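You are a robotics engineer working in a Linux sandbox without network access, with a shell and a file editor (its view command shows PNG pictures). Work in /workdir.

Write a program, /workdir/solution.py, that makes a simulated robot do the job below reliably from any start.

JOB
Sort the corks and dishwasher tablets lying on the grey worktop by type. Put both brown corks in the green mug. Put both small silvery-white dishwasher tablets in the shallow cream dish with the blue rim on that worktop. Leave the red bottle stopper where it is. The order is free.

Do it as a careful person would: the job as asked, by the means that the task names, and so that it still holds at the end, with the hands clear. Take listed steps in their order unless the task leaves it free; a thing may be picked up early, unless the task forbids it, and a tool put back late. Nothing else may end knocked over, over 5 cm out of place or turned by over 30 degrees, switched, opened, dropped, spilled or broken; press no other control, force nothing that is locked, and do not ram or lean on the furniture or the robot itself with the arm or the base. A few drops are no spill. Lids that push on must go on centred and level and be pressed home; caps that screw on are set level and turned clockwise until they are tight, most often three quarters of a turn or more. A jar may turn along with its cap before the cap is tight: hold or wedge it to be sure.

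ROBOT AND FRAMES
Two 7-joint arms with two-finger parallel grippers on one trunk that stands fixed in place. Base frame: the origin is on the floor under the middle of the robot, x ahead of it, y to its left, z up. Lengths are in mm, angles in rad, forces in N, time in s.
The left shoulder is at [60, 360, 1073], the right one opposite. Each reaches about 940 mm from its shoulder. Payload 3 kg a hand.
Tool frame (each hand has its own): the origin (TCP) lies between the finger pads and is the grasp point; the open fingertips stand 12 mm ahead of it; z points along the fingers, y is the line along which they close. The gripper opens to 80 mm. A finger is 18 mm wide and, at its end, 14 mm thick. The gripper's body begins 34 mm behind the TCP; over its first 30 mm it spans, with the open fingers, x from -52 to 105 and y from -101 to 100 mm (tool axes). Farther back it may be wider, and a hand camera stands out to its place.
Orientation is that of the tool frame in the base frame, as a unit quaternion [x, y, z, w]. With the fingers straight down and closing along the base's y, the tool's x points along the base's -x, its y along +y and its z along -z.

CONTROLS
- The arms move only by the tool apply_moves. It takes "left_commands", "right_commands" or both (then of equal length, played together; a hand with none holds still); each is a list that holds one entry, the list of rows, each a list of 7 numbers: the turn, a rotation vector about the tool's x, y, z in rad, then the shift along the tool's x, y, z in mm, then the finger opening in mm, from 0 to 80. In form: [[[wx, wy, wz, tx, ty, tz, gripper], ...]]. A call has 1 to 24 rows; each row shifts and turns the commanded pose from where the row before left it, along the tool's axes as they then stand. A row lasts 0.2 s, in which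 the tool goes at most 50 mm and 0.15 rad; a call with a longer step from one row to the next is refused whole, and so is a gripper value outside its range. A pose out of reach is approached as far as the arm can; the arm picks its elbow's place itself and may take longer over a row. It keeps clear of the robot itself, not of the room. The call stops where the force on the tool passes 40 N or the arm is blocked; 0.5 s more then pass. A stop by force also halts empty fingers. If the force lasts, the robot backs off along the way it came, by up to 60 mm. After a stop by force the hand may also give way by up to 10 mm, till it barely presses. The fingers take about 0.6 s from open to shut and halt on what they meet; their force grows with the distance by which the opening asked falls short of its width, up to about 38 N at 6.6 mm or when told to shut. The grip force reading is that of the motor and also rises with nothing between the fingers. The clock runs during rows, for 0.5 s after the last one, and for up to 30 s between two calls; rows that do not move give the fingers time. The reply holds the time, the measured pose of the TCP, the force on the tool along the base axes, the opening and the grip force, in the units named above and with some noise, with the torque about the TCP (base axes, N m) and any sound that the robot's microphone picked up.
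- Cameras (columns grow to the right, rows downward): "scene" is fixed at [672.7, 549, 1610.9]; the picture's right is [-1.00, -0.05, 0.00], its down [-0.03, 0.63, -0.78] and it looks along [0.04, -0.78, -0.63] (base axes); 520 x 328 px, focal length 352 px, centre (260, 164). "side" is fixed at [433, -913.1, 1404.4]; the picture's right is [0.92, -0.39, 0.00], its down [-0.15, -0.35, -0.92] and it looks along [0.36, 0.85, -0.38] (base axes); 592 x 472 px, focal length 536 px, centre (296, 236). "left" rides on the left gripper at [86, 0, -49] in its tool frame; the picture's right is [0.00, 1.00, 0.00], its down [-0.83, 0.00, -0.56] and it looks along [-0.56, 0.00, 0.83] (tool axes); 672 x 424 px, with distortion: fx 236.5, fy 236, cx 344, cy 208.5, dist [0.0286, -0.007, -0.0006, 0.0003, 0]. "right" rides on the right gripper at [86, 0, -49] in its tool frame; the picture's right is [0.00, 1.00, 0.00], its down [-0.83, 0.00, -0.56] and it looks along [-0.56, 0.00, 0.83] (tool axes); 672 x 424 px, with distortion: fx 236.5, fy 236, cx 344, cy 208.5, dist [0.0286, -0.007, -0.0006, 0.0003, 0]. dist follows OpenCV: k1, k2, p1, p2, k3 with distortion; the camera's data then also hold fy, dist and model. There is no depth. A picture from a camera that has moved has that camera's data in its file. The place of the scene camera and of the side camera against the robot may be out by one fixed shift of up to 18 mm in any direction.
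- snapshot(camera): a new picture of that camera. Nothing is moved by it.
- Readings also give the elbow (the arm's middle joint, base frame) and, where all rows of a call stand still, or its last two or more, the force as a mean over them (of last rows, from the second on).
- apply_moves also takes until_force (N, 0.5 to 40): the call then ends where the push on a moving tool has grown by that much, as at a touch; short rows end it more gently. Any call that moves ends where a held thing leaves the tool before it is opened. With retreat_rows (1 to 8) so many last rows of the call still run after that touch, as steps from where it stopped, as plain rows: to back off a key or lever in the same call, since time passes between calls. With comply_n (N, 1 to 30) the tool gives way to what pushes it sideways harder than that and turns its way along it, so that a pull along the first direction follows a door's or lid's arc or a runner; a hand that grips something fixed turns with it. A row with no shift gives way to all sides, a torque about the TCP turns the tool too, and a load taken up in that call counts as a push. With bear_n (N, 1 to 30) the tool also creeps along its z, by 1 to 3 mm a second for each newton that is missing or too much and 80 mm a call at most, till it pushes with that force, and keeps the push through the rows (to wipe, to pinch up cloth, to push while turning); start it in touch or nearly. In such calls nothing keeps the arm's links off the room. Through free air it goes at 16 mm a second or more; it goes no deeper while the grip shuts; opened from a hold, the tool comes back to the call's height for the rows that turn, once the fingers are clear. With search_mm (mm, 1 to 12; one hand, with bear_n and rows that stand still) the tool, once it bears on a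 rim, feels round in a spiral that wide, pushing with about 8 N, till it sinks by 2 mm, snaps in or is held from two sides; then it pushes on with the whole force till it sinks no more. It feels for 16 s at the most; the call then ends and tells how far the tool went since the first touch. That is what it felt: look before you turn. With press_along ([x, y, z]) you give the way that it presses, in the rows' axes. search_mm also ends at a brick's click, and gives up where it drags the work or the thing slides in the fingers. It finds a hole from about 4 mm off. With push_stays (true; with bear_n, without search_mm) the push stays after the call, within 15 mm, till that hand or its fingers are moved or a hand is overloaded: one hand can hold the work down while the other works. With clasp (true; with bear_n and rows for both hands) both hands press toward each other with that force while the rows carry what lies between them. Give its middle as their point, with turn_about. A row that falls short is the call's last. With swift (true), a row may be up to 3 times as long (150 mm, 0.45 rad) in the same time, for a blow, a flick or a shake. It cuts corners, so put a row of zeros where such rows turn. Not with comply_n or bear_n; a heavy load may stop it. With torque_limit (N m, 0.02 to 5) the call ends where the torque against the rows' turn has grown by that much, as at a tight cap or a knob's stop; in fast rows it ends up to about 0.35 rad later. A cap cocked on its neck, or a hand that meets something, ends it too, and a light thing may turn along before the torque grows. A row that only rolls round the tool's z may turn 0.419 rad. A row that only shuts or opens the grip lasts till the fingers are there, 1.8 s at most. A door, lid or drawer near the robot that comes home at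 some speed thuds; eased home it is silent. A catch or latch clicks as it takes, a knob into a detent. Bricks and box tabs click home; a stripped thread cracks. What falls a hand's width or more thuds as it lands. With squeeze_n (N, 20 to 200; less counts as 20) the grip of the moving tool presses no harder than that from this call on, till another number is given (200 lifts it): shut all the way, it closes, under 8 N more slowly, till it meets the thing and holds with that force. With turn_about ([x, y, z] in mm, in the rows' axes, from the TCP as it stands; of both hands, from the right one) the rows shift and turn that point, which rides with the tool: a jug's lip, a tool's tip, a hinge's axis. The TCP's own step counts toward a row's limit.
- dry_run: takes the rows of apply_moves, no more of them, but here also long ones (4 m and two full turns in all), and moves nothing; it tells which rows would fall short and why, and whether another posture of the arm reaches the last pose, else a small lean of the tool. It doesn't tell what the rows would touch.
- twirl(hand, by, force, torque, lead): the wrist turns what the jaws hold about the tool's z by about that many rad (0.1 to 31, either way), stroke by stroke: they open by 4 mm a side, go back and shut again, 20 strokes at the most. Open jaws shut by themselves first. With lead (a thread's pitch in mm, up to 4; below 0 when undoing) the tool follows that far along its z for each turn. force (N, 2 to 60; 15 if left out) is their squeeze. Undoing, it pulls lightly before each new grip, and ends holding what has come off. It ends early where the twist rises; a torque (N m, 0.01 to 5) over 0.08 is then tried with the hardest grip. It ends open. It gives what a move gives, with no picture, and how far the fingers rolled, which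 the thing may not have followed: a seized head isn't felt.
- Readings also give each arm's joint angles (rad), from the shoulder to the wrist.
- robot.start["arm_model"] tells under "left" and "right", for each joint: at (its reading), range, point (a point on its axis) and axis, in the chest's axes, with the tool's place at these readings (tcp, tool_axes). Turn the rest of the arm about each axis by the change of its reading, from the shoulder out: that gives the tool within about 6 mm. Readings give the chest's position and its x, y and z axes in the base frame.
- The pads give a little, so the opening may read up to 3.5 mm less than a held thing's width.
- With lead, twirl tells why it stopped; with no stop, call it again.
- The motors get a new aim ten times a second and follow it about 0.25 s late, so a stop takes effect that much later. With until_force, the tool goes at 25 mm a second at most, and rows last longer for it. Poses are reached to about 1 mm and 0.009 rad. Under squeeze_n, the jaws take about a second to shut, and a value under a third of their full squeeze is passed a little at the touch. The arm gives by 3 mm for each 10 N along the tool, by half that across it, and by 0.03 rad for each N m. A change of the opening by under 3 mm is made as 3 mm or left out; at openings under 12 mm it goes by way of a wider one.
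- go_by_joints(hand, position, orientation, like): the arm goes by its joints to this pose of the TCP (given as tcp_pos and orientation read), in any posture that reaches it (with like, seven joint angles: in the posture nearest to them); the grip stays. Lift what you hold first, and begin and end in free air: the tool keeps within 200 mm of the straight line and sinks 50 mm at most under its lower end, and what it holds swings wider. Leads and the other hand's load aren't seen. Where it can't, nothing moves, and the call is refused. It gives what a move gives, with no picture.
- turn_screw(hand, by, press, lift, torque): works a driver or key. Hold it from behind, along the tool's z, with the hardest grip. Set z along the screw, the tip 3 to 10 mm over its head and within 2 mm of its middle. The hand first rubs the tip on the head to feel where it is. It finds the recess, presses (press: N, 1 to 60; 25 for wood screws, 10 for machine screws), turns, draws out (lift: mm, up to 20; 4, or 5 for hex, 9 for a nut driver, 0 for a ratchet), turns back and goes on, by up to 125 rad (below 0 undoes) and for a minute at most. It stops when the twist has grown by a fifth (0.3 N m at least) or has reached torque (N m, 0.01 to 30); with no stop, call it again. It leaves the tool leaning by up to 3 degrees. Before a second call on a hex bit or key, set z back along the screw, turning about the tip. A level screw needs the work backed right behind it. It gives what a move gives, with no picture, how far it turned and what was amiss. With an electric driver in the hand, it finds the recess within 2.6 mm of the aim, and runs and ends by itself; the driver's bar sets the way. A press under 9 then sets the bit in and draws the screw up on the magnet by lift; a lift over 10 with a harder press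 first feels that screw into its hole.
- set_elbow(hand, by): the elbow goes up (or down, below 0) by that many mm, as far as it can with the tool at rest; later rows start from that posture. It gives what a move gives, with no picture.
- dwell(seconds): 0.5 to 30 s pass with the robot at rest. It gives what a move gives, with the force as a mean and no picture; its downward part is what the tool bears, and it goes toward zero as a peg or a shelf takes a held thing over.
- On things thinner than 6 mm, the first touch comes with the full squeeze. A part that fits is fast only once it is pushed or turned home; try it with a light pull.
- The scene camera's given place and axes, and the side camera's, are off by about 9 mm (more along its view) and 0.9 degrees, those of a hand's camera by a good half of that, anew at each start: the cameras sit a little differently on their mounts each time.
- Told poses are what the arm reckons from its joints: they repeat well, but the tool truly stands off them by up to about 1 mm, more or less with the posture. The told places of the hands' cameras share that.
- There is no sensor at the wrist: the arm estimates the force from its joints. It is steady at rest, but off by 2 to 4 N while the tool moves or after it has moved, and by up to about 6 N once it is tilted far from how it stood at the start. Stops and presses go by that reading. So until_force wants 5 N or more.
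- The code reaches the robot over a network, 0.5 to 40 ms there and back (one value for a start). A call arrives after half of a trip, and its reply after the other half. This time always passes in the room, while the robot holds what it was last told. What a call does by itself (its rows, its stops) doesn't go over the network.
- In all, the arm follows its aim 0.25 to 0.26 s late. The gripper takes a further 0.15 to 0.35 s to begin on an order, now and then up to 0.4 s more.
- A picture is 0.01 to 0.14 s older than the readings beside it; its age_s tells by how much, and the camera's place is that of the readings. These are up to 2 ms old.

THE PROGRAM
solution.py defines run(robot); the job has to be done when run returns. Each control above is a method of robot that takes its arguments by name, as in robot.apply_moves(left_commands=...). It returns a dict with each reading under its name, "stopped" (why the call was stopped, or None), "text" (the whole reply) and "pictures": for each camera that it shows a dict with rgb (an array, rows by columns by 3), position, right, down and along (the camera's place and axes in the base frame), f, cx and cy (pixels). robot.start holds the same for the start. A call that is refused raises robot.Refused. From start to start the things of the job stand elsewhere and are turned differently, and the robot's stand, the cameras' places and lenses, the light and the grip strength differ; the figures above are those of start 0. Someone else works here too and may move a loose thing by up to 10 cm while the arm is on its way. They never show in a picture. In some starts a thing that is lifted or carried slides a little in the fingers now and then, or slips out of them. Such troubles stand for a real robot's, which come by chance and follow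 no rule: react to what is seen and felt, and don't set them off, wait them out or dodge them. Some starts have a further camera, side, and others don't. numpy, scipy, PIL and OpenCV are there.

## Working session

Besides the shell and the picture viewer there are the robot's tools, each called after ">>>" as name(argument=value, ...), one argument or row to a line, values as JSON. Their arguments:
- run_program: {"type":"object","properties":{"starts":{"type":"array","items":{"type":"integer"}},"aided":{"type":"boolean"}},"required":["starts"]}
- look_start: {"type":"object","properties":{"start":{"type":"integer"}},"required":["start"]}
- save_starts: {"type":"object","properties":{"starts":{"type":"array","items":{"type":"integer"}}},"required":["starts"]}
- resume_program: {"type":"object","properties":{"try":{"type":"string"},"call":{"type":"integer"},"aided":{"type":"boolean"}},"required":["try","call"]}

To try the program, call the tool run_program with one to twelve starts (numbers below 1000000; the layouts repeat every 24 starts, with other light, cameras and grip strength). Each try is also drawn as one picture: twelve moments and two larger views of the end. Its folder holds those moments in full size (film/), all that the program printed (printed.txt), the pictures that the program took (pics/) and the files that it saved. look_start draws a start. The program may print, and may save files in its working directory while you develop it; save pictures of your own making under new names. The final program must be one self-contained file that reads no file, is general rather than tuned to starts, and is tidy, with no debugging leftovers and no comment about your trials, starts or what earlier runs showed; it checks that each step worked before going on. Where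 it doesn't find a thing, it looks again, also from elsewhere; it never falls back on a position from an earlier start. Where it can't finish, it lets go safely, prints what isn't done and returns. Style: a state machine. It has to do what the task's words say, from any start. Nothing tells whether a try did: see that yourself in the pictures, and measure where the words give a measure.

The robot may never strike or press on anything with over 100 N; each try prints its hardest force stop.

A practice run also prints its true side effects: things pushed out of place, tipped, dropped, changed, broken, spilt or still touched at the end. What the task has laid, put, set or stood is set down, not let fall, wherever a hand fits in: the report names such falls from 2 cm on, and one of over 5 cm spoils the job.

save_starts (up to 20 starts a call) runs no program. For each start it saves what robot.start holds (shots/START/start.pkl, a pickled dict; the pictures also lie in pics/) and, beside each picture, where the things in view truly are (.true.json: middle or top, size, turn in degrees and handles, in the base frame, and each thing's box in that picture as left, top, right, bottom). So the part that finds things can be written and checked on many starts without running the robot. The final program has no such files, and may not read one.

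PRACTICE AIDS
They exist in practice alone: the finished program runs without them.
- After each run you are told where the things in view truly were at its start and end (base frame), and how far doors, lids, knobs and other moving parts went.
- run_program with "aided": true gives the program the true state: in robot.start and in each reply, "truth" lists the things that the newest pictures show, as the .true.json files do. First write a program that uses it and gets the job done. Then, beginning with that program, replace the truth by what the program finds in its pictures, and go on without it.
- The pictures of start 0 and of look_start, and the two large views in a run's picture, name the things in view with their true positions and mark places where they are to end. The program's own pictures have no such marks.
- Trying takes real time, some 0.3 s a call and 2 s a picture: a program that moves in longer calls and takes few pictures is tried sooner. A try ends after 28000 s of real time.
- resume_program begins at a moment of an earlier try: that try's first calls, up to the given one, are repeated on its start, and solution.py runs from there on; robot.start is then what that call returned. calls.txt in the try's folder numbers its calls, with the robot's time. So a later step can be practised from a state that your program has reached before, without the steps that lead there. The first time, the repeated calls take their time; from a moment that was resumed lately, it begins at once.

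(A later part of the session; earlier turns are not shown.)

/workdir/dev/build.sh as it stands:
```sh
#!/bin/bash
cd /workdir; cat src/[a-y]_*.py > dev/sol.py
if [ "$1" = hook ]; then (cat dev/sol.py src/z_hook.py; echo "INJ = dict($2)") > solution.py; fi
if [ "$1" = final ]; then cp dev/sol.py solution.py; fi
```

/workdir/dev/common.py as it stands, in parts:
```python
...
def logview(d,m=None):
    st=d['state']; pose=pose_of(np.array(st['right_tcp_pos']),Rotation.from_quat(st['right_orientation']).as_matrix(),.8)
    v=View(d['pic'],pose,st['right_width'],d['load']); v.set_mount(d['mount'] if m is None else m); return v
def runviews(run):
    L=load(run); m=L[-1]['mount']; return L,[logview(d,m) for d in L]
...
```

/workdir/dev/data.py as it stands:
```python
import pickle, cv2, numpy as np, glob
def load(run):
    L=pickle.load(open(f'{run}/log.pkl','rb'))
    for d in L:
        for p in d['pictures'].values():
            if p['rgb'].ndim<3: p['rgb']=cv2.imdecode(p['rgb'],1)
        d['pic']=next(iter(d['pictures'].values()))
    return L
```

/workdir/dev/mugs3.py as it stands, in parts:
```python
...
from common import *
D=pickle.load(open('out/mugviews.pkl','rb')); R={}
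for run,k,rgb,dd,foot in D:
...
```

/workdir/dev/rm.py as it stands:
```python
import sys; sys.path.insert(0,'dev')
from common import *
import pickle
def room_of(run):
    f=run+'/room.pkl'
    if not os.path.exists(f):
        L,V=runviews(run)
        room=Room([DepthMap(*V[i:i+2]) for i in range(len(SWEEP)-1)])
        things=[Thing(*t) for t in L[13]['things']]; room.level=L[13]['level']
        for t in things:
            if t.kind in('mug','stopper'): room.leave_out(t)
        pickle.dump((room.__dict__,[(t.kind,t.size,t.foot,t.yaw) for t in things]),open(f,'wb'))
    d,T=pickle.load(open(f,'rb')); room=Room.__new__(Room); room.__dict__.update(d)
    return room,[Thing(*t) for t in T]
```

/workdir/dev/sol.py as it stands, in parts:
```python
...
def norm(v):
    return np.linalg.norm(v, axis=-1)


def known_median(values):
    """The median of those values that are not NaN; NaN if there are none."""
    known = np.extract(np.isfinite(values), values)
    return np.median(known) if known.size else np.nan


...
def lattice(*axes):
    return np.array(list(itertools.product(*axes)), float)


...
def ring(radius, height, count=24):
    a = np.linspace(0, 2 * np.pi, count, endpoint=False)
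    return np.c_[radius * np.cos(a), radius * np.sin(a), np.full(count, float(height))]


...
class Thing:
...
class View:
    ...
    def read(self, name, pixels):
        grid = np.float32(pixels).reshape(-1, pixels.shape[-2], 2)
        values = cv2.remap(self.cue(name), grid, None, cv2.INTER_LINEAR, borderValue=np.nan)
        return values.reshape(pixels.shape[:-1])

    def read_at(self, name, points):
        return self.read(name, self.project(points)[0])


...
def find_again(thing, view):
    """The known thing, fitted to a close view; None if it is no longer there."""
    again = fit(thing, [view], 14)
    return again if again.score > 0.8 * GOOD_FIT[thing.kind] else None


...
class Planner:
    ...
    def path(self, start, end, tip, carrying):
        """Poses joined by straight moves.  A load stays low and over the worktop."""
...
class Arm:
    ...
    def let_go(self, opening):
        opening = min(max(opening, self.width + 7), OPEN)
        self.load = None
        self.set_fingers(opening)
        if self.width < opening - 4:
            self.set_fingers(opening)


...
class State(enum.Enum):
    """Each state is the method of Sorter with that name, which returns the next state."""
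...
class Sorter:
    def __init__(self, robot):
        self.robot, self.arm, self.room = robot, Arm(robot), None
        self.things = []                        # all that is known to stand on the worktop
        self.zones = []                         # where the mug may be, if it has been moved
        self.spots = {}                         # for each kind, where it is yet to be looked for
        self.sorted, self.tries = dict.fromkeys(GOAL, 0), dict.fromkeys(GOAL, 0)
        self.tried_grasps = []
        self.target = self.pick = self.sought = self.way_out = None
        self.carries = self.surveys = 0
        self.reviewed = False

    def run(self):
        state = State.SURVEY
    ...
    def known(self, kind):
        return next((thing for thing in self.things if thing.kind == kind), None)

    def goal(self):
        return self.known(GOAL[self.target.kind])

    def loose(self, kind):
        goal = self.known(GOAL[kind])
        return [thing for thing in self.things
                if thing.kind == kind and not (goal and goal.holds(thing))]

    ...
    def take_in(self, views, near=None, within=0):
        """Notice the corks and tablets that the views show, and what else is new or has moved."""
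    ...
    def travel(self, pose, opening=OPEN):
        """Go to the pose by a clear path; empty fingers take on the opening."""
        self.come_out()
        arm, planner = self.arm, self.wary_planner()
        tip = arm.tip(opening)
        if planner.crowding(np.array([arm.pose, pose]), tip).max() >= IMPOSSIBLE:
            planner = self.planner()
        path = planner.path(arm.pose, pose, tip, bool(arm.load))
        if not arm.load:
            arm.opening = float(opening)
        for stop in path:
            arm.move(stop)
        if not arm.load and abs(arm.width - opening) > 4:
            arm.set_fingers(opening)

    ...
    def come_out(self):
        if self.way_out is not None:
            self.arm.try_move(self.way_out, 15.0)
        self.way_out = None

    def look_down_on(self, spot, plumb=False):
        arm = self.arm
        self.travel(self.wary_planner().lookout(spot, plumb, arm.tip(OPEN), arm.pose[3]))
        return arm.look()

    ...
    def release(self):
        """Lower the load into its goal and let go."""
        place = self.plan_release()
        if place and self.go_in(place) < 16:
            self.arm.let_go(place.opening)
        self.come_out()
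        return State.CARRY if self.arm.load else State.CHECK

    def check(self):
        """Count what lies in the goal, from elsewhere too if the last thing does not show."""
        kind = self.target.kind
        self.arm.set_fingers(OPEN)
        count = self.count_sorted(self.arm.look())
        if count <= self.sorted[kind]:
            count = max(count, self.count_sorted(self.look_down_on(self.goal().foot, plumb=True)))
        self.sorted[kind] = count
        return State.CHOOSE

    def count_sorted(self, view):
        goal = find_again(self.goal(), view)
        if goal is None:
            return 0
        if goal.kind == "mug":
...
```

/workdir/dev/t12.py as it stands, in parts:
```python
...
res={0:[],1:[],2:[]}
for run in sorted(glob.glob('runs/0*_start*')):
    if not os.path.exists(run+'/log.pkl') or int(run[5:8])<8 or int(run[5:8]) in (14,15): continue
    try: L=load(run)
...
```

View /workdir/out/m.png

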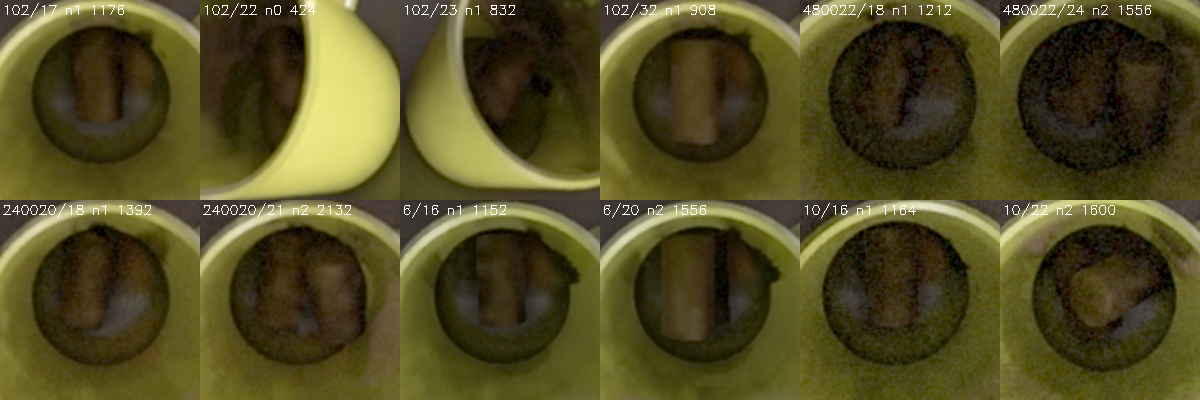

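```bash
cd /workdir; cat > dev/t13.py <<'E'
import sys,glob,pickle; sys.path.insert(0,'dev')
from common import *
out=[]
for run in sorted(glob.glob('runs/0*_start*')):
    if not os.path.exists(run+'/log.pkl') or int(run[5:8])<8 or int(run[5:8]) in (14,15): continue
    L=load(run); k=0; last=None
    for i,d in enumerate(L):
        if d.get('tag')!='check': continue
        v=logview(d,L[-1]['mount']); mug=[Thing(*t) for t in d['things'] if t[0]=='mug'][0]
        if norm(v.place[:2]-mug.foot[:2])>150: continue
        m=find_again(mug,v)
        if not m: continue
        if d.get('truth'):
            cs=[t['centre'] for t in d['truth'] if t['name']=='cork' and norm(np.array(t['centre'][:2])-m.foot[:2])<36]; n=len(cs)
        else:
            k+= last!=i-1; n=k
        last=i; v.cues={}
        out.append((run[5:].replace('start',''),i,n,v,m))
pickle.dump(out,open('out/mugviews.pkl','wb')); print(len(out))
E
python dev/t13.py
cat > dev/t14.py <<'E'
import sys,pickle; sys.path.insert(0,'dev')
from common import *
D=pickle.load(open('out/mugviews.pkl','rb')); last=None
for run,i,n,v,m in D:
    ask=norm(v.place[:2]-m.foot[:2])
    if ask>70: continue
    across = lattice(*[range(-30, 31, 2)] * 2, (18,)); bottom = across[norm(across[:, :2]) < 30] + m.foot
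    rim = ring(m.size[0] / 2 - 3, m.size[2] - 3) + m.foot
    pl=cv2.GaussianBlur(np.float32(v.rgb),(0,0),2.0)
    for j,c in enumerate('RGB'): v.cues[c]=np.where(v.clear,pl[...,j],np.nan).astype(np.float32)
    R,G=v.read_at('R',bottom),v.read_at('G',bottom); r,g=v.read_at('R',rim),v.read_at('G',rim)
    rho=known_median(r/g); e=np.nan_to_num(R-1.1*rho*G); M=np.maximum(e,0).mean()/known_median(g)*1000
    if run!=last: print(); print(run,end=': ')
    last=run; print(f'{n}:{M:.1f}(a{ask:.0f})',end=' ')
E
python dev/t14.py | paste -sd'|' | fold -w 200
```

```text
102
|008_1: 1:34.7(a24) 2:43.9(a26) |008_10: 1:28.9(a34) 2:26.1(a25) |008_2: 1:14.7(a30) 2:31.7(a34) |008_3: 1:19.3(a33) 2:32.1(a31) |008_6: 1:24.4(a30) 2:37.0(a31) |008_9: 1:19.3(a30) 2:35.4(a29) |009_29
: 1:15.4(a29) 2:31.4(a31) |009_31: 1:22.2(a34) 2:38.6(a34) |009_32: 1:19.4(a32) 2:28.3(a30) |009_35: 1:19.0(a24) 2:31.7(a30) |009_37: 1:25.9(a31) 2:35.4(a28) |009_41: 1:18.3(a33) 2:31.4(a31) |010_1200
19: 1:27.8(a30) 2:35.5(a30) |010_12014: 1:25.2(a31) 2:31.2(a22) |010_240020: 1:40.1(a28) 2:49.0(a31) |010_24015: 1:27.8(a25) 2:38.9(a25) |010_2404: 1:16.9(a28) 2:26.4(a28) |010_360021: 1:30.9(a26) 2:3
8.3(a26) |010_480022: 1:29.5(a24) 2:39.4(a29) |010_48016: 1:27.9(a29) 2:38.7(a31) |010_720023: 1:26.8(a28) 2:36.1(a24) |010_7212: 1:27.8(a28) 2:40.2(a26) |010_96018: 1:21.1(a22) 2:29.8(a21) |011_101: 
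1:25.3(a23) 2:35.0(a26) |011_102: 1:30.8(a27) 2:48.0(a27) |011_103: 1:27.3(a29) 2:40.7(a28) |011_104: 1:22.9(a24) 2:34.0(a28) |012_106: 1:23.8(a24) |012_107: 2:34.1(a27) |012_108: 2:51.1(a26) |013_109
: 1:24.3(a19) 1:29.6(a9) |013_110: 1:16.9(a28) 1:12.4(a31) |013_111: 0:3.9(a13) 0:0.0(a26) 1:20.4(a21) 2:20.6(a65) |013_112: 0:5.9(a9) 1:22.2(a27) 2:18.8(a14) |013_113: 1:30.6(a25) 2:41.1(a29) |013_11
4: 1:14.6(a64) 2:34.8(a24) |016_115: 1:19.0(a61) 2:43.5(a17) |016_116: 1:28.7(a26) 2:35.2(a26) |016_117: 1:19.5(a20) 2:26.2(a66) |016_118: 1:25.1(a19) 1:28.5(a14) |016_119: 1:25.7(a21) 2:32.0(a21) |01
6_120: 1:21.0(a29) 2:26.6(a29) 2:34.0(a11) 
```

```bash
cd /workdir; python - <<'E'
def sub(f,a,b):
    s=open(f).read(); assert s.count(a)==1,(f,a,s.count(a)); open(f,'w').write(s.replace(a,b))
f='src/f_sorter.py'
sub(f,'''        self.reviewed = False

''','''        self.released = self.reviewed = False

''')
sub(f,'''        self.come_out()
        self.carries = 0
''','''        self.come_out()
        self.carries, self.released = 0, False
''')
sub(f,'''            self.arm.let_go(place.opening)
        self.come_out()
        return State.CARRY if self.arm.load else State.CHECK
''','''            self.arm.let_go(place.opening)
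            self.released = True
        self.come_out()
        return State.CARRY if self.arm.load else State.CHECK
''')
sub(f,'''        if count <= self.sorted[kind]:
            count = max(count, self.count_sorted(self.look_down_on(self.goal().foot, plumb=True)))
        self.sorted[kind] = count
''','''        if count <= self.sorted[kind]:
            view = self.look_down_on(self.goal().foot, plumb=True)
            self.take_in([view], self.goal().foot, 250)
            count = max(count, self.count_sorted(view))
        # A cork that was let go within the rim, and lies nowhere outside, covers the other one.
        if kind == "cork" and count == self.sorted[kind] == 1:
            count += self.released and not self.loose(kind)
        self.sorted[kind] = count
''')
E
bash dev/build.sh hook ""; awk 'length>100{print FILENAME": "FNR}' dev/sol.py; grep -n "apply_moves\|snapshot" runs/016_start120/calls.txt | sed -n '1,3p' | cut -c1-200; grep -n "snap 1[89]" -B3 runs/016_start120/trace.txt | cut -c1-100
```

```text
1:1 2.5 s apply_moves
2:2 3.9 s apply_moves
3:3 3.9 s snapshot
78-    #55 t=104.7 n=4 [ 911 -370 1034  139   42  -22] w 22.4 19.3 F [0.2, 3.3, 0.0] elb [335.9, -32
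79-    #56 t=106.0 n=4 [ 928 -359 1035  153   42  -17] w 22.4 19.8 F [0.6, 2.0, 0.8] elb [346.0, -34
80-    #57 t=107.7 n=6 [ 937 -355 1034  178   38  -12] w 22.4 19.8 F [1.6, -0.2, 1.4] elb [355.9, -3
81:    snap 18
--
88-  -> CHECK cpu 0.3 {'cork': 1, 'tablet': 0}  
89->> check
90-    #63 t=116.0 n=4 [ 937 -353 1034  180   39  -11] w 79.9 0.0 F [0.5, 1.6, 0.7] elb [355.1, -361
91:    snap 19
```

```bash
cd /workdir; cat > dev/t15.py <<'E'
import sys; sys.path.insert(0,'dev')
from rm import *
for run,idx in (('runs/016_start120',(19,20)),('runs/016_start118',(19,29)),('runs/013_start110',None),('runs/011_start102',(32,))):
    room,_=room_of(run); L,V=runviews(run)
    for i in idx or [i for i,d in enumerate(L) if d['tag']=='check']:
        S=Sorter.__new__(Sorter); S.room=room; S.things=[Thing(*t) for t in L[i]['things']]; S.zones=[]
        mug=S.known('mug')
        if norm(V[i].place[:2]-mug.foot[:2])>70: continue
        S.take_in([V[i]],mug.foot,250)
        print(run,i,[(t.kind,t.foot.round()[:2]) for t in S.things if t.kind in('cork','mug')],'loose',len(S.loose('cork')),[t['centre'] for t in L[i]['truth'] if t['name']=='cork'])
E
python dev/t15.py
```

```text
runs/016_start120 19 [('mug', array([ 950., -355.]))] loose 0 [[960.0, -358.0, 912.0], [962.0, -357.0, 935.0]]
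runs/016_start120 20 [('mug', array([ 950., -355.]))] loose 0 [[960.0, -358.0, 912.0], [962.0, -357.0, 935.0]]
runs/016_start118 19 [('mug', array([ 945., -355.])), ('cork', array([ 729., -330.]))] loose 1 [[958.0, -351.0, 912.0], [728.0, -330.0, 902.0]]
runs/016_start118 29 [('mug', array([ 945., -355.])), ('cork', array([ 778., -429.]))] loose 1 [[958.0, -351.0, 912.0], [776.0, -430.0, 902.0]]
runs/013_start110 22 [('cork', array([ 727., -328.])), ('mug', array([ 948., -356.]))] loose 1 [[956.0, -359.0, 912.0], [728.0, -330.0, 902.0]]
runs/013_start110 27 [('mug', array([ 945., -359.]))] loose 0 [[956.0, -359.0, 912.0], [956.0, -439.0, 906.0]]
runs/011_start102 32 [('mug', array([ 950., -404.]))] loose 0 [[956.0, -405.0, 935.0], [961.0, -407.0, 912.0]]
```

```bash
cd /workdir; bash dev/build.sh final; python - <<'E'
import ast,re,collections
s=open('solution.py').read(); t=ast.parse(s)
words=collections.Counter(re.findall(r'[A-Za-z_]\w*',s))
defs=set()
for n in ast.walk(t):
    if isinstance(n,(ast.FunctionDef,ast.ClassDef)): defs.add(n.name)
    if isinstance(n,ast.Name) and isinstance(n.ctx,ast.Store): defs.add(n.id)
    if isinstance(n,ast.Attribute) and isinstance(n.ctx,ast.Store): defs.add(n.attr)
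    if isinstance(n,ast.alias): defs.add(n.asname or n.name)
    if isinstance(n,ast.arg): defs.add(n.arg)
print('once:',[d for d in defs if words[d]<2])
print(len(s.splitlines()),'lines; open/truth/pickle:',re.findall(r'open\(|truth|pickle|time\.',s))
E
grep -n "#" solution.py | cut -c1-130 | grep -v "# ----"; grep -n "print" solution.py
```

```text
once: []
1283 lines; open/truth/pickle: []
22:# The things: length, width and height of each way in which they can rest.
33:DISH_PROFILE = (31, 62), (4, 23)    # radii, and the heights of its inside there
35:# The arm.
124:    foot: np.ndarray    # the middle of its underside
126:    score: float = 0.0  # how well its outline matched, up to 1
344:# The cue that shows a thing against its surroundings, and a contrast that is clear in that cue.
517:    LOWEST = 30.0   # lower things are lost in the noise of the stereo depth
518:    TALL = 150.0    # taller things may go on upward, clear as glass or out of the picture
571:# Balls (x, y, z, radius) that fill the hand, in the tool frame.
576:    balls(15, (-39,), (-3, 3), (-62, -78)),                                 # the box on its back
577:    [[88, 0, -52, 19], [70, 0, -66, 9], [57, 0, -75, 9], [44, 0, -84, 9]],  # the camera
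584:# Balls (along the forearm, to its left, radius) that fill the wrist, from the wrist's centre.
635:# Gaps to the room, to the known things and to the worktop, and what the joints have to spare.
639:LIFT = 40.0     # a load is carried low, so that it cannot fall far
766:            # A cork that juts out toward the camera adds to the reach at the mug.
958:# Poses close to the robot: a sweep for the stereo depth, and views from other sides.
964:STRAY = 100         # how far someone else may move a thing
965:MOST_TRIES = 14     # to fetch things of one kind
966:MOST_CARRIES = 5    # with one load
990:        self.things = []                        # all that is known to stand on the worktop
991:        self.zones = []                         # where the mug may be, if it has been moved
992:        self.spots = {}                         # for each kind, where it is yet to be looked for
1020:    # What is known.
1066:    # Plans and moves.
1118:    # The states.
1137:        # The feet of flat things tell the worktop's height more finely than the stereo does.
1222:        # A cork that was let go within the rim, and lies nowhere outside, covers the other one.
1007:                print(f"Trouble in step {state.value}: {trouble}")
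1011:                print(f"Not done: {WANTED - count} {kind}(s) not seen in the {GOAL[kind]}.")
1241:        print(f"The {kind} slipped out of the fingers.")
```

>>> run_program(
  starts=[5040,31225,77786,150003,263908,398405,412806,555559,602408,733329,840010,987659],
)

```text
start 5040: the program ran to its end; ended at 193 s after 103 calls; force stops 0; side effects: none; picture: runs/017_start5040/film.png
truly, at the start (base frame, mm): cork middle [638.0, -150.0, 902.0], turned -90.0 degrees; mug middle [956.0, -373.0, 942.0], turned -70.0 degrees; cork middle [728.0, -330.0, 902.0], turned -90.0 degrees; dishwasher detergent tablet middle [749.0, -114.0, 897.0], turned -126.0 degrees; dishwasher tablet dish middle [690.0, 61.0, 902.0], turned -113.0 degrees; dishwasher detergent tablet middle [736.0, -212.0, 897.0], turned -109.0 degrees; bottle stopper middle [906.0, -252.0, 909.0], turned 100.0 degrees; tea towel middle [796.0, -507.0, 1126.0], its own corners [[759.0, -553.0, 891.0], [701.0, -553.0, 951.0], [793.0, -503.0, 1495.0], [761.0, -441.0, 1111.0]], 8% lying open
truly, at the end (base frame, mm): cork middle [961.0, -354.0, 912.0], turned -112.0 degrees; mug middle [956.0, -373.0, 942.0], turned -70.0 degrees; cork middle [950.0, -373.0, 921.0], turned -56.0 degrees; dishwasher detergent tablet middle [702.0, 45.0, 901.0], turned -146.0 degrees; dishwasher tablet dish middle [690.0, 61.0, 902.0], turned -113.0 degrees; dishwasher detergent tablet middle [695.0, 80.0, 901.0], turned -110.0 degrees; bottle stopper middle [906.0, -252.0, 909.0], turned 100.0 degrees; tea towel middle [796.0, -507.0, 1126.0], its own corners [[759.0, -553.0, 891.0], [701.0, -553.0, 951.0], [793.0, -503.0, 1495.0], [761.0, -441.0, 1111.0]], 8% lying open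; kitchen roll middle [850.0, -165.0, 1002.0], turned -90.0 degrees
truly, parts that move: lamp button slides from 0 (shut) to 4 (open) mm: -0 at the start, -0 to -0 on the way, -0 at the end; cutlery drawer slides from 0 (shut) to 359 (open) mm: 0 at the start, 0 to 0 on the way, 0 at the end; utensil drawer slides from 0 (shut) to 359 (open) mm: 0 at the start, 0 to 0 on the way, 0 at the end; oven temperature dial turns from 0 (shut) to 260 (open) degrees: 0 at the start, 0 to 0 on the way, 0 at the end

start 31225: the program ran to its end; ended at 170 s after 97 calls; force stops 0; side effects: none; picture: runs/017_start31225/film.png
truly, at the start (base frame, mm): cork middle [638.0, -150.0, 902.0], turned -90.0 degrees; mug middle [956.0, -373.0, 942.0], turned -70.0 degrees; cork middle [728.0, -330.0, 902.0], turned -90.0 degrees; dishwasher detergent tablet middle [688.0, -86.0, 897.0], turned 111.0 degrees; dishwasher tablet dish middle [662.0, 54.0, 902.0], turned -136.0 degrees; dishwasher detergent tablet middle [789.0, -280.0, 897.0], turned 138.0 degrees; bottle stopper middle [915.0, -261.0, 909.0], turned 144.0 degrees; tea towel middle [796.0, -507.0, 1126.0], its own corners [[759.0, -553.0, 891.0], [701.0, -553.0, 951.0], [793.0, -503.0, 1495.0], [761.0, -441.0, 1111.0]], 8% lying open; kitchen roll middle [850.0, -165.0, 1002.0], turned -90.0 degrees
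truly, at the end (base frame, mm): cork middle [951.0, -366.0, 912.0], turned -113.0 degrees; mug middle [956.0, -373.0, 942.0], turned -70.0 degrees; cork middle [957.0, -341.0, 912.0], turned 64.0 degrees; dishwasher detergent tablet middle [666.0, 38.0, 901.0], turned 118.0 degrees; dishwasher tablet dish middle [662.0, 54.0, 902.0], turned -136.0 degrees; dishwasher detergent tablet middle [651.0, 71.0, 901.0], turned -151.0 degrees; bottle stopper middle [915.0, -261.0, 909.0], turned 145.0 degrees; tea towel middle [796.0, -507.0, 1126.0], its own corners [[759.0, -553.0, 891.0], [701.0, -553.0, 951.0], [793.0, -503.0, 1495.0], [761.0, -441.0, 1111.0]], 8% lying open; kitchen roll middle [850.0, -165.0, 1002.0], turned -90.0 degrees
truly, parts that move: lamp button slides from 0 (shut) to 4 (open) mm: -0 at the start, -0 to -0 on the way, -0 at the end; cutlery drawer slides from 0 (shut) to 359 (open) mm: 0 at the start, 0 to 0 on the way, 0 at the end; utensil drawer slides from 0 (shut) to 359 (open) mm: 0 at the start, 0 to 0 on the way, 0 at the end; oven temperature dial turns from 0 (shut) to 260 (open) degrees: 0 at the start, 0 to 0 on the way, 0 at the end

start 77786: the program ran to its end; ended at 198 s after 103 calls; force stops 0; side effects: none; picture: runs/017_start77786/film.png
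truly, at the start (base frame, mm): cork middle [638.0, -200.0, 902.0], turned -90.0 degrees; mug middle [956.0, -423.0, 942.0], turned -70.0 degrees; cork middle [728.0, -380.0, 902.0], turned -90.0 degrees; dishwasher detergent tablet middle [729.0, -181.0, 897.0], turned -142.0 degrees; dishwasher tablet dish middle [711.0, 8.0, 902.0], turned 151.0 degrees; dishwasher detergent tablet middle [663.0, -321.0, 897.0], turned -63.0 degrees; bottle stopper middle [937.0, -301.0, 909.0], turned 105.0 degrees; tea towel middle [796.0, -557.0, 1126.0], its own corners [[759.0, -603.0, 891.0], [701.0, -603.0, 951.0], [793.0, -553.0, 1495.0], [761.0, -491.0, 1111.0]], 8% lying open; battery table lamp middle [909.0, 25.0, 1036.0], turned -90.0 degrees; kitchen roll middle [850.0, -215.0, 1002.0], turned -90.0 degrees; lamp button middle [865.0, 25.0, 908.0], slid to -0.0 (shut 0.0, open 4.0)
truly, at the end (base frame, mm): cork middle [959.0, -398.0, 912.0], turned -107.0 degrees; mug middle [956.0, -423.0, 942.0], turned -70.0 degrees; cork middle [946.0, -420.0, 915.0], turned -64.0 degrees; dishwasher detergent tablet middle [722.0, -6.0, 901.0], turned 125.0 degrees; dishwasher tablet dish middle [711.0, 8.0, 902.0], turned 151.0 degrees; dishwasher detergent tablet middle [699.0, 22.0, 901.0], turned -60.0 degrees; bottle stopper middle [937.0, -301.0, 909.0], turned 105.0 degrees; kitchen roll middle [850.0, -215.0, 1002.0], turned -90.0 degrees; tea towel middle [796.0, -557.0, 1126.0], its own corners [[759.0, -603.0, 891.0], [701.0, -603.0, 951.0], [793.0, -553.0, 1495.0], [761.0, -491.0, 1111.0]], 8% lying open
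truly, parts that move: lamp button slides from 0 (shut) to 4 (open) mm: -0 at the start, -0 to -0 on the way, -0 at the end; cutlery drawer slides from 0 (shut) to 359 (open) mm: 0 at the start, 0 to 0 on the way, 0 at the end; utensil drawer slides from 0 (shut) to 359 (open) mm: 0 at the start, 0 to 0 on the way, 0 at the end

start 150003: the program ran to its end; ended at 190 s after 102 calls; force stops 0; side effects: none; picture: runs/017_start150003/film.png
truly, at the start (base frame, mm): cork middle [638.0, -200.0, 902.0], turned -90.0 degrees; mug middle [956.0, -423.0, 942.0], turned -70.0 degrees; cork middle [728.0, -380.0, 902.0], turned -90.0 degrees; dishwasher detergent tablet middle [691.0, -125.0, 897.0], turned -99.0 degrees; dishwasher tablet dish middle [679.0, 1.0, 902.0], turned -17.0 degrees; dishwasher detergent tablet middle [805.0, -334.0, 897.0], turned -128.0 degrees; bottle stopper middle [925.0, -300.0, 909.0], turned -90.0 degrees; tea towel middle [796.0, -557.0, 1126.0], its own corners [[759.0, -603.0, 891.0], [701.0, -603.0, 951.0], [793.0, -553.0, 1495.0], [761.0, -491.0, 1111.0]], 8% lying open
truly, at the end (base frame, mm): cork middle [956.0, -415.0, 912.0], turned -100.0 degrees; mug middle [956.0, -423.0, 942.0], turned -70.0 degrees; cork middle [954.0, -389.0, 912.0], turned -105.0 degrees; dishwasher detergent tablet middle [682.0, 17.0, 901.0], turned -110.0 degrees; dishwasher tablet dish middle [679.0, 1.0, 902.0], turned -17.0 degrees; dishwasher detergent tablet middle [672.0, -17.0, 901.0], turned -111.0 degrees; bottle stopper middle [925.0, -300.0, 909.0], turned -90.0 degrees; kitchen roll middle [850.0, -215.0, 1002.0], turned -90.0 degrees; tea towel middle [796.0, -557.0, 1126.0], its own corners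 [[759.0, -603.0, 891.0], [701.0, -603.0, 951.0], [793.0, -553.0, 1495.0], [761.0, -491.0, 1111.0]], 8% lying open
truly, parts that move: lamp button slides from 0 (shut) to 4 (open) mm: -0 at the start, -0 to -0 on the way, -0 at the end; cutlery drawer slides from 0 (shut) to 359 (open) mm: 0 at the start, 0 to 0 on the way, 0 at the end; utensil drawer slides from 0 (shut) to 359 (open) mm: 0 at the start, 0 to 0 on the way, 0 at the end; oven temperature dial turns from 0 (shut) to 260 (open) degrees: 0 at the start, 0 to 0 on the way, 0 at the end

start 263908: the program ran to its end; ended at 173 s after 96 calls; force stops 0; side effects: none; picture: runs/017_start263908/film.png
truly, at the start (base frame, mm): cork middle [638.0, -150.0, 902.0], turned -90.0 degrees; mug middle [956.0, -373.0, 942.0], turned -70.0 degrees; cork middle [728.0, -330.0, 902.0], turned -90.0 degrees; dishwasher detergent tablet middle [726.0, -36.0, 897.0], turned -9.0 degrees; dishwasher tablet dish middle [689.0, 81.0, 902.0], turned 93.0 degrees; dishwasher detergent tablet middle [746.0, -176.0, 897.0], turned -133.0 degrees; bottle stopper middle [932.0, -249.0, 909.0], turned 36.0 degrees; tea towel middle [796.0, -507.0, 1126.0], its own corners [[759.0, -553.0, 891.0], [701.0, -553.0, 951.0], [793.0, -503.0, 1495.0], [761.0, -441.0, 1111.0]], 8% lying open
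truly, at the end (base frame, mm): cork middle [962.0, -356.0, 912.0], turned -102.0 degrees; mug middle [956.0, -373.0, 942.0], turned -70.0 degrees; cork middle [959.0, -357.0, 935.0], turned -104.0 degrees; dishwasher detergent tablet middle [708.0, 79.0, 901.0], turned -3.0 degrees; dishwasher tablet dish middle [689.0, 81.0, 902.0], turned 93.0 degrees; dishwasher detergent tablet middle [668.0, 82.0, 903.0], turned 175.0 degrees; bottle stopper middle [932.0, -249.0, 909.0], turned 36.0 degrees; tea towel middle [796.0, -507.0, 1126.0], its own corners [[759.0, -553.0, 891.0], [701.0, -553.0, 951.0], [793.0, -503.0, 1495.0], [761.0, -441.0, 1111.0]], 8% lying open; kitchen roll middle [850.0, -165.0, 1002.0], turned -90.0 degrees
truly, parts that move: lamp button slides from 0 (shut) to 4 (open) mm: -0 at the start, -0 to -0 on the way, -0 at the end; cutlery drawer slides from 0 (shut) to 359 (open) mm: 0 at the start, 0 to 0 on the way, 0 at the end; utensil drawer slides from 0 (shut) to 359 (open) mm: 0 at the start, 0 to 0 on the way, 0 at the end; oven temperature dial turns from 0 (shut) to 260 (open) degrees: 0 at the start, 0 to 0 on the way, 0 at the end

start 398405: the program ran to its end; ended at 186 s after 101 calls; force stops 0; side effects: none; picture: runs/017_start398405/film.png
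truly, at the start (base frame, mm): cork middle [638.0, -150.0, 902.0], turned -90.0 degrees; mug middle [956.0, -373.0, 942.0], turned -70.0 degrees; cork middle [728.0, -330.0, 902.0], turned -90.0 degrees; dishwasher detergent tablet middle [739.0, -111.0, 897.0], turned 151.0 degrees; dishwasher tablet dish middle [664.0, 70.0, 902.0], turned 128.0 degrees; dishwasher detergent tablet middle [656.0, -245.0, 897.0], turned 82.0 degrees; bottle stopper middle [925.0, -250.0, 909.0], turned -90.0 degrees; tea towel middle [796.0, -507.0, 1126.0], its own corners [[759.0, -553.0, 891.0], [701.0, -553.0, 951.0], [793.0, -503.0, 1495.0], [761.0, -441.0, 1111.0]], 8% lying open
truly, at the end (base frame, mm): cork middle [959.0, -355.0, 912.0], turned -104.0 degrees; mug middle [956.0, -373.0, 942.0], turned -70.0 degrees; cork middle [961.0, -353.0, 935.0], turned -105.0 degrees; dishwasher detergent tablet middle [668.0, 88.0, 901.0], turned -101.0 degrees; dishwasher tablet dish middle [664.0, 70.0, 902.0], turned 128.0 degrees; dishwasher detergent tablet middle [661.0, 50.0, 901.0], turned 78.0 degrees; bottle stopper middle [925.0, -250.0, 909.0], turned -90.0 degrees; tea towel middle [796.0, -507.0, 1126.0], its own corners [[759.0, -553.0, 891.0], [701.0, -553.0, 951.0], [793.0, -503.0, 1495.0], [761.0, -441.0, 1111.0]], 8% lying open; kitchen roll middle [850.0, -165.0, 1002.0], turned -90.0 degrees
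truly, parts that move: lamp button slides from 0 (shut) to 4 (open) mm: -0 at the start, -0 to -0 on the way, -0 at the end; cutlery drawer slides from 0 (shut) to 359 (open) mm: 0 at the start, 0 to 0 on the way, 0 at the end; utensil drawer slides from 0 (shut) to 359 (open) mm: 0 at the start, 0 to 0 on the way, 0 at the end; oven temperature dial turns from 0 (shut) to 260 (open) degrees: 0 at the start, 0 to 0 on the way, 0 at the end

start 412806: the program ran to its end; ended at 174 s after 96 calls; force stops 0; side effects: none; picture: runs/017_start412806/film.png
truly, at the start (base frame, mm): cork middle [638.0, -200.0, 902.0], turned -90.0 degrees; mug middle [956.0, -423.0, 942.0], turned -70.0 degrees; cork middle [728.0, -380.0, 902.0], turned -90.0 degrees; dishwasher detergent tablet middle [802.0, -95.0, 897.0], turned -78.0 degrees; dishwasher tablet dish middle [701.0, 7.0, 902.0], turned 83.0 degrees; dishwasher detergent tablet middle [778.0, -229.0, 897.0], turned -56.0 degrees; bottle stopper middle [925.0, -300.0, 909.0], turned -90.0 degrees; tea towel middle [796.0, -557.0, 1126.0], its own corners [[759.0, -603.0, 891.0], [701.0, -603.0, 951.0], [793.0, -553.0, 1495.0], [761.0, -491.0, 1111.0]], 8% lying open
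truly, at the end (base frame, mm): cork middle [951.0, -415.0, 912.0], turned -116.0 degrees; mug middle [956.0, -423.0, 942.0], turned -70.0 degrees; cork middle [956.0, -392.0, 912.0], turned -116.0 degrees; dishwasher detergent tablet middle [722.0, 5.0, 901.0], turned -84.0 degrees; dishwasher tablet dish middle [701.0, 7.0, 902.0], turned 83.0 degrees; dishwasher detergent tablet middle [687.0, 7.0, 901.0], turned -2.0 degrees; bottle stopper middle [925.0, -300.0, 909.0], turned -90.0 degrees; kitchen roll middle [850.0, -215.0, 1002.0], turned -90.0 degrees; tea towel middle [796.0, -557.0, 1126.0], its own corners [[759.0, -603.0, 891.0], [701.0, -603.0, 951.0], [793.0, -553.0, 1495.0], [761.0, -491.0, 1111.0]], 8% lying open
truly, parts that move: lamp button slides from 0 (shut) to 4 (open) mm: -0 at the start, -0 to -0 on the way, -0 at the end; cutlery drawer slides from 0 (shut) to 359 (open) mm: 0 at the start, 0 to 0 on the way, 0 at the end; utensil drawer slides from 0 (shut) to 359 (open) mm: 0 at the start, 0 to 0 on the way, 0 at the end; oven temperature dial turns from 0 (shut) to 260 (open) degrees: 0 at the start, 0 to 0 on the way, 0 at the end

start 555559: the program ran to its end; ended at 207 s after 108 calls; force stops 0; side effects: none; picture: runs/017_start555559/film.png
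truly, at the start (base frame, mm): cork middle [638.0, -200.0, 902.0], turned -90.0 degrees; mug middle [956.0, -423.0, 942.0], turned -70.0 degrees; cork middle [728.0, -380.0, 902.0], turned -90.0 degrees; dishwasher detergent tablet middle [666.0, -148.0, 897.0], turned 113.0 degrees; dishwasher tablet dish middle [695.0, 3.0, 902.0], turned -145.0 degrees; dishwasher detergent tablet middle [763.0, -333.0, 897.0], turned 81.0 degrees; bottle stopper middle [934.0, -298.0, 909.0], turned 37.0 degrees
truly, at the end (base frame, mm): cork middle [961.0, -403.0, 912.0], turned -110.0 degrees; mug middle [956.0, -423.0, 942.0], turned -70.0 degrees; cork middle [949.0, -422.0, 920.0], turned -38.0 degrees; dishwasher detergent tablet middle [686.0, 21.0, 901.0], turned 113.0 degrees; dishwasher tablet dish middle [695.0, 4.0, 902.0], turned -145.0 degrees; dishwasher detergent tablet middle [699.0, -12.0, 901.0], turned 103.0 degrees; bottle stopper middle [934.0, -298.0, 909.0], turned 37.0 degrees; kitchen roll middle [850.0, -215.0, 1002.0], turned -90.0 degrees; tea towel middle [796.0, -557.0, 1126.0], its own corners [[759.0, -603.0, 891.0], [701.0, -603.0, 951.0], [793.0, -553.0, 1495.0], [761.0, -491.0, 1111.0]], 8% lying open
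truly, parts that move: lamp button slides from 0 (shut) to 4 (open) mm: -0 at the start, -0 to -0 on the way, -0 at the end; cutlery drawer slides from 0 (shut) to 359 (open) mm: 0 at the start, 0 to 0 on the way, 0 at the end; utensil drawer slides from 0 (shut) to 359 (open) mm: 0 at the start, 0 to 0 on the way, 0 at the end; oven temperature dial turns from 0 (shut) to 260 (open) degrees: 0 at the start, 0 to 0 on the way, 0 at the end

start 602408: the program ran to its end; ended at 171 s after 96 calls; force stops 0; side effects: none; picture: runs/017_start602408/film.png
truly, at the start (base frame, mm): cork middle [638.0, -200.0, 902.0], turned -90.0 degrees; mug middle [956.0, -423.0, 942.0], turned -70.0 degrees; cork middle [728.0, -380.0, 902.0], turned -90.0 degrees; dishwasher detergent tablet middle [657.0, -97.0, 897.0], turned 110.0 degrees; dishwasher tablet dish middle [685.0, 33.0, 902.0], turned -44.0 degrees; dishwasher detergent tablet middle [691.0, -254.0, 897.0], turned 96.0 degrees; bottle stopper middle [934.0, -297.0, 909.0], turned 61.0 degrees; tea towel middle [796.0, -557.0, 1126.0], its own corners [[759.0, -603.0, 891.0], [701.0, -603.0, 951.0], [793.0, -553.0, 1495.0], [761.0, -491.0, 1111.0]], 8% lying open; kitchen roll middle [850.0, -215.0, 1002.0], turned -90.0 degrees
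truly, at the end (base frame, mm): cork middle [955.0, -414.0, 912.0], turned -109.0 degrees; mug middle [956.0, -423.0, 942.0], turned -70.0 degrees; cork middle [960.0, -392.0, 920.0], turned -144.0 degrees; dishwasher detergent tablet middle [682.0, 49.0, 901.0], turned 107.0 degrees; dishwasher tablet dish middle [685.0, 33.0, 902.0], turned -44.0 degrees; dishwasher detergent tablet middle [694.0, 16.0, 901.0], turned 28.0 degrees; bottle stopper middle [934.0, -297.0, 909.0], turned 61.0 degrees; kitchen roll middle [850.0, -215.0, 1002.0], turned -90.0 degrees; tea towel middle [796.0, -557.0, 1126.0], its own corners [[759.0, -603.0, 891.0], [701.0, -603.0, 951.0], [793.0, -553.0, 1495.0], [761.0, -491.0, 1111.0]], 8% lying open
truly, parts that move: lamp button slides from 0 (shut) to 4 (open) mm: -0 at the start, -0 to -0 on the way, -0 at the end; cutlery drawer slides from 0 (shut) to 359 (open) mm: 0 at the start, 0 to 0 on the way, 0 at the end; utensil drawer slides from 0 (shut) to 359 (open) mm: 0 at the start, 0 to 0 on the way, 0 at the end; oven temperature dial turns from 0 (shut) to 260 (open) degrees: 0 at the start, 0 to 0 on the way, 0 at the end

start 733329: the program ran to its end; ended at 185 s after 101 calls; force stops 0; side effects: none; picture: runs/017_start733329/film.png
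truly, at the start (base frame, mm): cork middle [688.0, -150.0, 902.0], turned -90.0 degrees; mug middle [1006.0, -373.0, 942.0], turned -70.0 degrees; cork middle [778.0, -330.0, 902.0], turned -90.0 degrees; dishwasher detergent tablet middle [796.0, -52.0, 897.0], turned -8.0 degrees; dishwasher tablet dish middle [750.0, 80.0, 902.0], turned -43.0 degrees; dishwasher detergent tablet middle [814.0, -274.0, 897.0], turned 42.0 degrees; bottle stopper middle [975.0, -250.0, 909.0], turned -90.0 degrees; battery table lamp middle [959.0, 75.0, 1036.0], turned -90.0 degrees; tea towel middle [846.0, -507.0, 1126.0], its own corners [[809.0, -553.0, 891.0], [751.0, -553.0, 951.0], [843.0, -503.0, 1495.0], [811.0, -441.0, 1111.0]], 8% lying open; kitchen roll middle [900.0, -165.0, 1002.0], turned -90.0 degrees; lamp button middle [915.0, 75.0, 908.0], slid to -0.0 (shut 0.0, open 4.0)
truly, at the end (base frame, mm): cork middle [1001.0, -365.0, 912.0], turned -110.0 degrees; mug middle [1006.0, -373.0, 942.0], turned -70.0 degrees; cork middle [1010.0, -342.0, 918.0], turned -143.0 degrees; dishwasher detergent tablet middle [731.0, 81.0, 901.0], turned -13.0 degrees; dishwasher tablet dish middle [750.0, 80.0, 902.0], turned -43.0 degrees; dishwasher detergent tablet middle [767.0, 74.0, 901.0], turned -40.0 degrees; bottle stopper middle [975.0, -250.0, 909.0], turned -90.0 degrees; tea towel middle [846.0, -507.0, 1126.0], its own corners [[809.0, -553.0, 891.0], [751.0, -553.0, 951.0], [843.0, -503.0, 1495.0], [811.0, -441.0, 1111.0]], 8% lying open; kitchen roll middle [900.0, -165.0, 1002.0], turned -90.0 degrees
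truly, parts that move: lamp button slides from 0 (shut) to 4 (open) mm: -0 at the start, -0 to -0 on the way, -0 at the end; utensil drawer slides from 0 (shut) to 359 (open) mm: 0 at the start, 0 to 0 on the way, 0 at the end; cutlery drawer slides from 0 (shut) to 359 (open) mm: 0 at the start, 0 to 0 on the way, 0 at the end

start 840010: the program ran to its end; ended at 190 s after 106 calls; force stops 0; side effects: none; picture: runs/017_start840010/film.png
truly, at the start (base frame, mm): cork middle [638.0, -150.0, 902.0], turned -90.0 degrees; mug middle [956.0, -373.0, 942.0], turned -70.0 degrees; cork middle [728.0, -330.0, 902.0], turned -90.0 degrees; dishwasher detergent tablet middle [783.0, -108.0, 897.0], turned 54.0 degrees; dishwasher tablet dish middle [741.0, 36.0, 902.0], turned 7.0 degrees; dishwasher detergent tablet middle [805.0, -285.0, 897.0], turned 91.0 degrees; bottle stopper middle [930.0, -231.0, 909.0], turned 81.0 degrees; tea towel middle [796.0, -507.0, 1126.0], its own corners [[759.0, -553.0, 891.0], [701.0, -553.0, 951.0], [793.0, -503.0, 1495.0], [761.0, -441.0, 1111.0]], 8% lying open
truly, at the end (base frame, mm): cork middle [960.0, -351.0, 912.0], turned -103.0 degrees; mug middle [956.0, -373.0, 942.0], turned -70.0 degrees; cork middle [951.0, -372.0, 919.0], turned -79.0 degrees; dishwasher detergent tablet middle [754.0, 46.0, 901.0], turned 129.0 degrees; dishwasher tablet dish middle [741.0, 36.0, 902.0], turned 7.0 degrees; dishwasher detergent tablet middle [732.0, 19.0, 901.0], turned 63.0 degrees; bottle stopper middle [930.0, -231.0, 909.0], turned 81.0 degrees; tea towel middle [796.0, -507.0, 1126.0], its own corners [[759.0, -553.0, 891.0], [701.0, -553.0, 951.0], [793.0, -503.0, 1495.0], [761.0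, -441.0, 1111.0]], 8% lying open; kitchen roll middle [850.0, -165.0, 1002.0], turned -90.0 degrees
truly, parts that move: lamp button slides from 0 (shut) to 4 (open) mm: -0 at the start, -0 to -0 on the way, -0 at the end; cutlery drawer slides from 0 (shut) to 359 (open) mm: 0 at the start, 0 to 0 on the way, 0 at the end; utensil drawer slides from 0 (shut) to 359 (open) mm: 0 at the start, 0 to 0 on the way, 0 at the end

start 987659: the program ran to its end; ended at 212 s after 112 calls; force stops 0; side effects: none; picture: runs/017_start987659/film.png
truly, at the start (base frame, mm): cork middle [638.0, -200.0, 902.0], turned -90.0 degrees; mug middle [956.0, -423.0, 942.0], turned -70.0 degrees; cork middle [728.0, -380.0, 902.0], turned -90.0 degrees; dishwasher detergent tablet middle [746.0, -75.0, 897.0], turned -164.0 degrees; dishwasher tablet dish middle [730.0, 20.0, 902.0], turned -90.0 degrees; dishwasher detergent tablet middle [753.0, -309.0, 897.0], turned 157.0 degrees; bottle stopper middle [925.0, -300.0, 909.0], turned -90.0 degrees; battery table lamp middle [909.0, 25.0, 1036.0], turned -90.0 degrees
truly, at the end (base frame, mm): cork middle [956.0, -415.0, 912.0], turned -101.0 degrees; mug middle [956.0, -423.0, 942.0], turned -70.0 degrees; cork middle [954.0, -390.0, 912.0], turned 78.0 degrees; dishwasher detergent tablet middle [739.0, 26.0, 901.0], turned 126.0 degrees; dishwasher tablet dish middle [730.0, 20.0, 902.0], turned -90.0 degrees; dishwasher detergent tablet middle [717.0, 3.0, 901.0], turned 140.0 degrees; bottle stopper middle [925.0, -300.0, 909.0], turned -90.0 degrees; kitchen roll middle [850.0, -215.0, 1002.0], turned -90.0 degrees; tea towel middle [796.0, -557.0, 1126.0], its own corners [[759.0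, -603.0, 891.0], [701.0, -603.0, 951.0], [793.0, -553.0, 1495.0], [761.0, -491.0, 1111.0]], 8% lying open
truly, parts that move: lamp button slides from 0 (shut) to 4 (open) mm: -0 at the start, -0 to -0 on the way, -0 at the end; cutlery drawer slides from 0 (shut) to 359 (open) mm: 0 at the start, 0 to 0 on the way, 0 at the end; utensil drawer slides from 0 (shut) to 359 (open) mm: 0 at the start, 0 to 0 on the way, 0 at the end; oven temperature dial turns from 0 (shut) to 260 (open) degrees: 0 at the start, 0 to 0 on the way, 0 at the end
```

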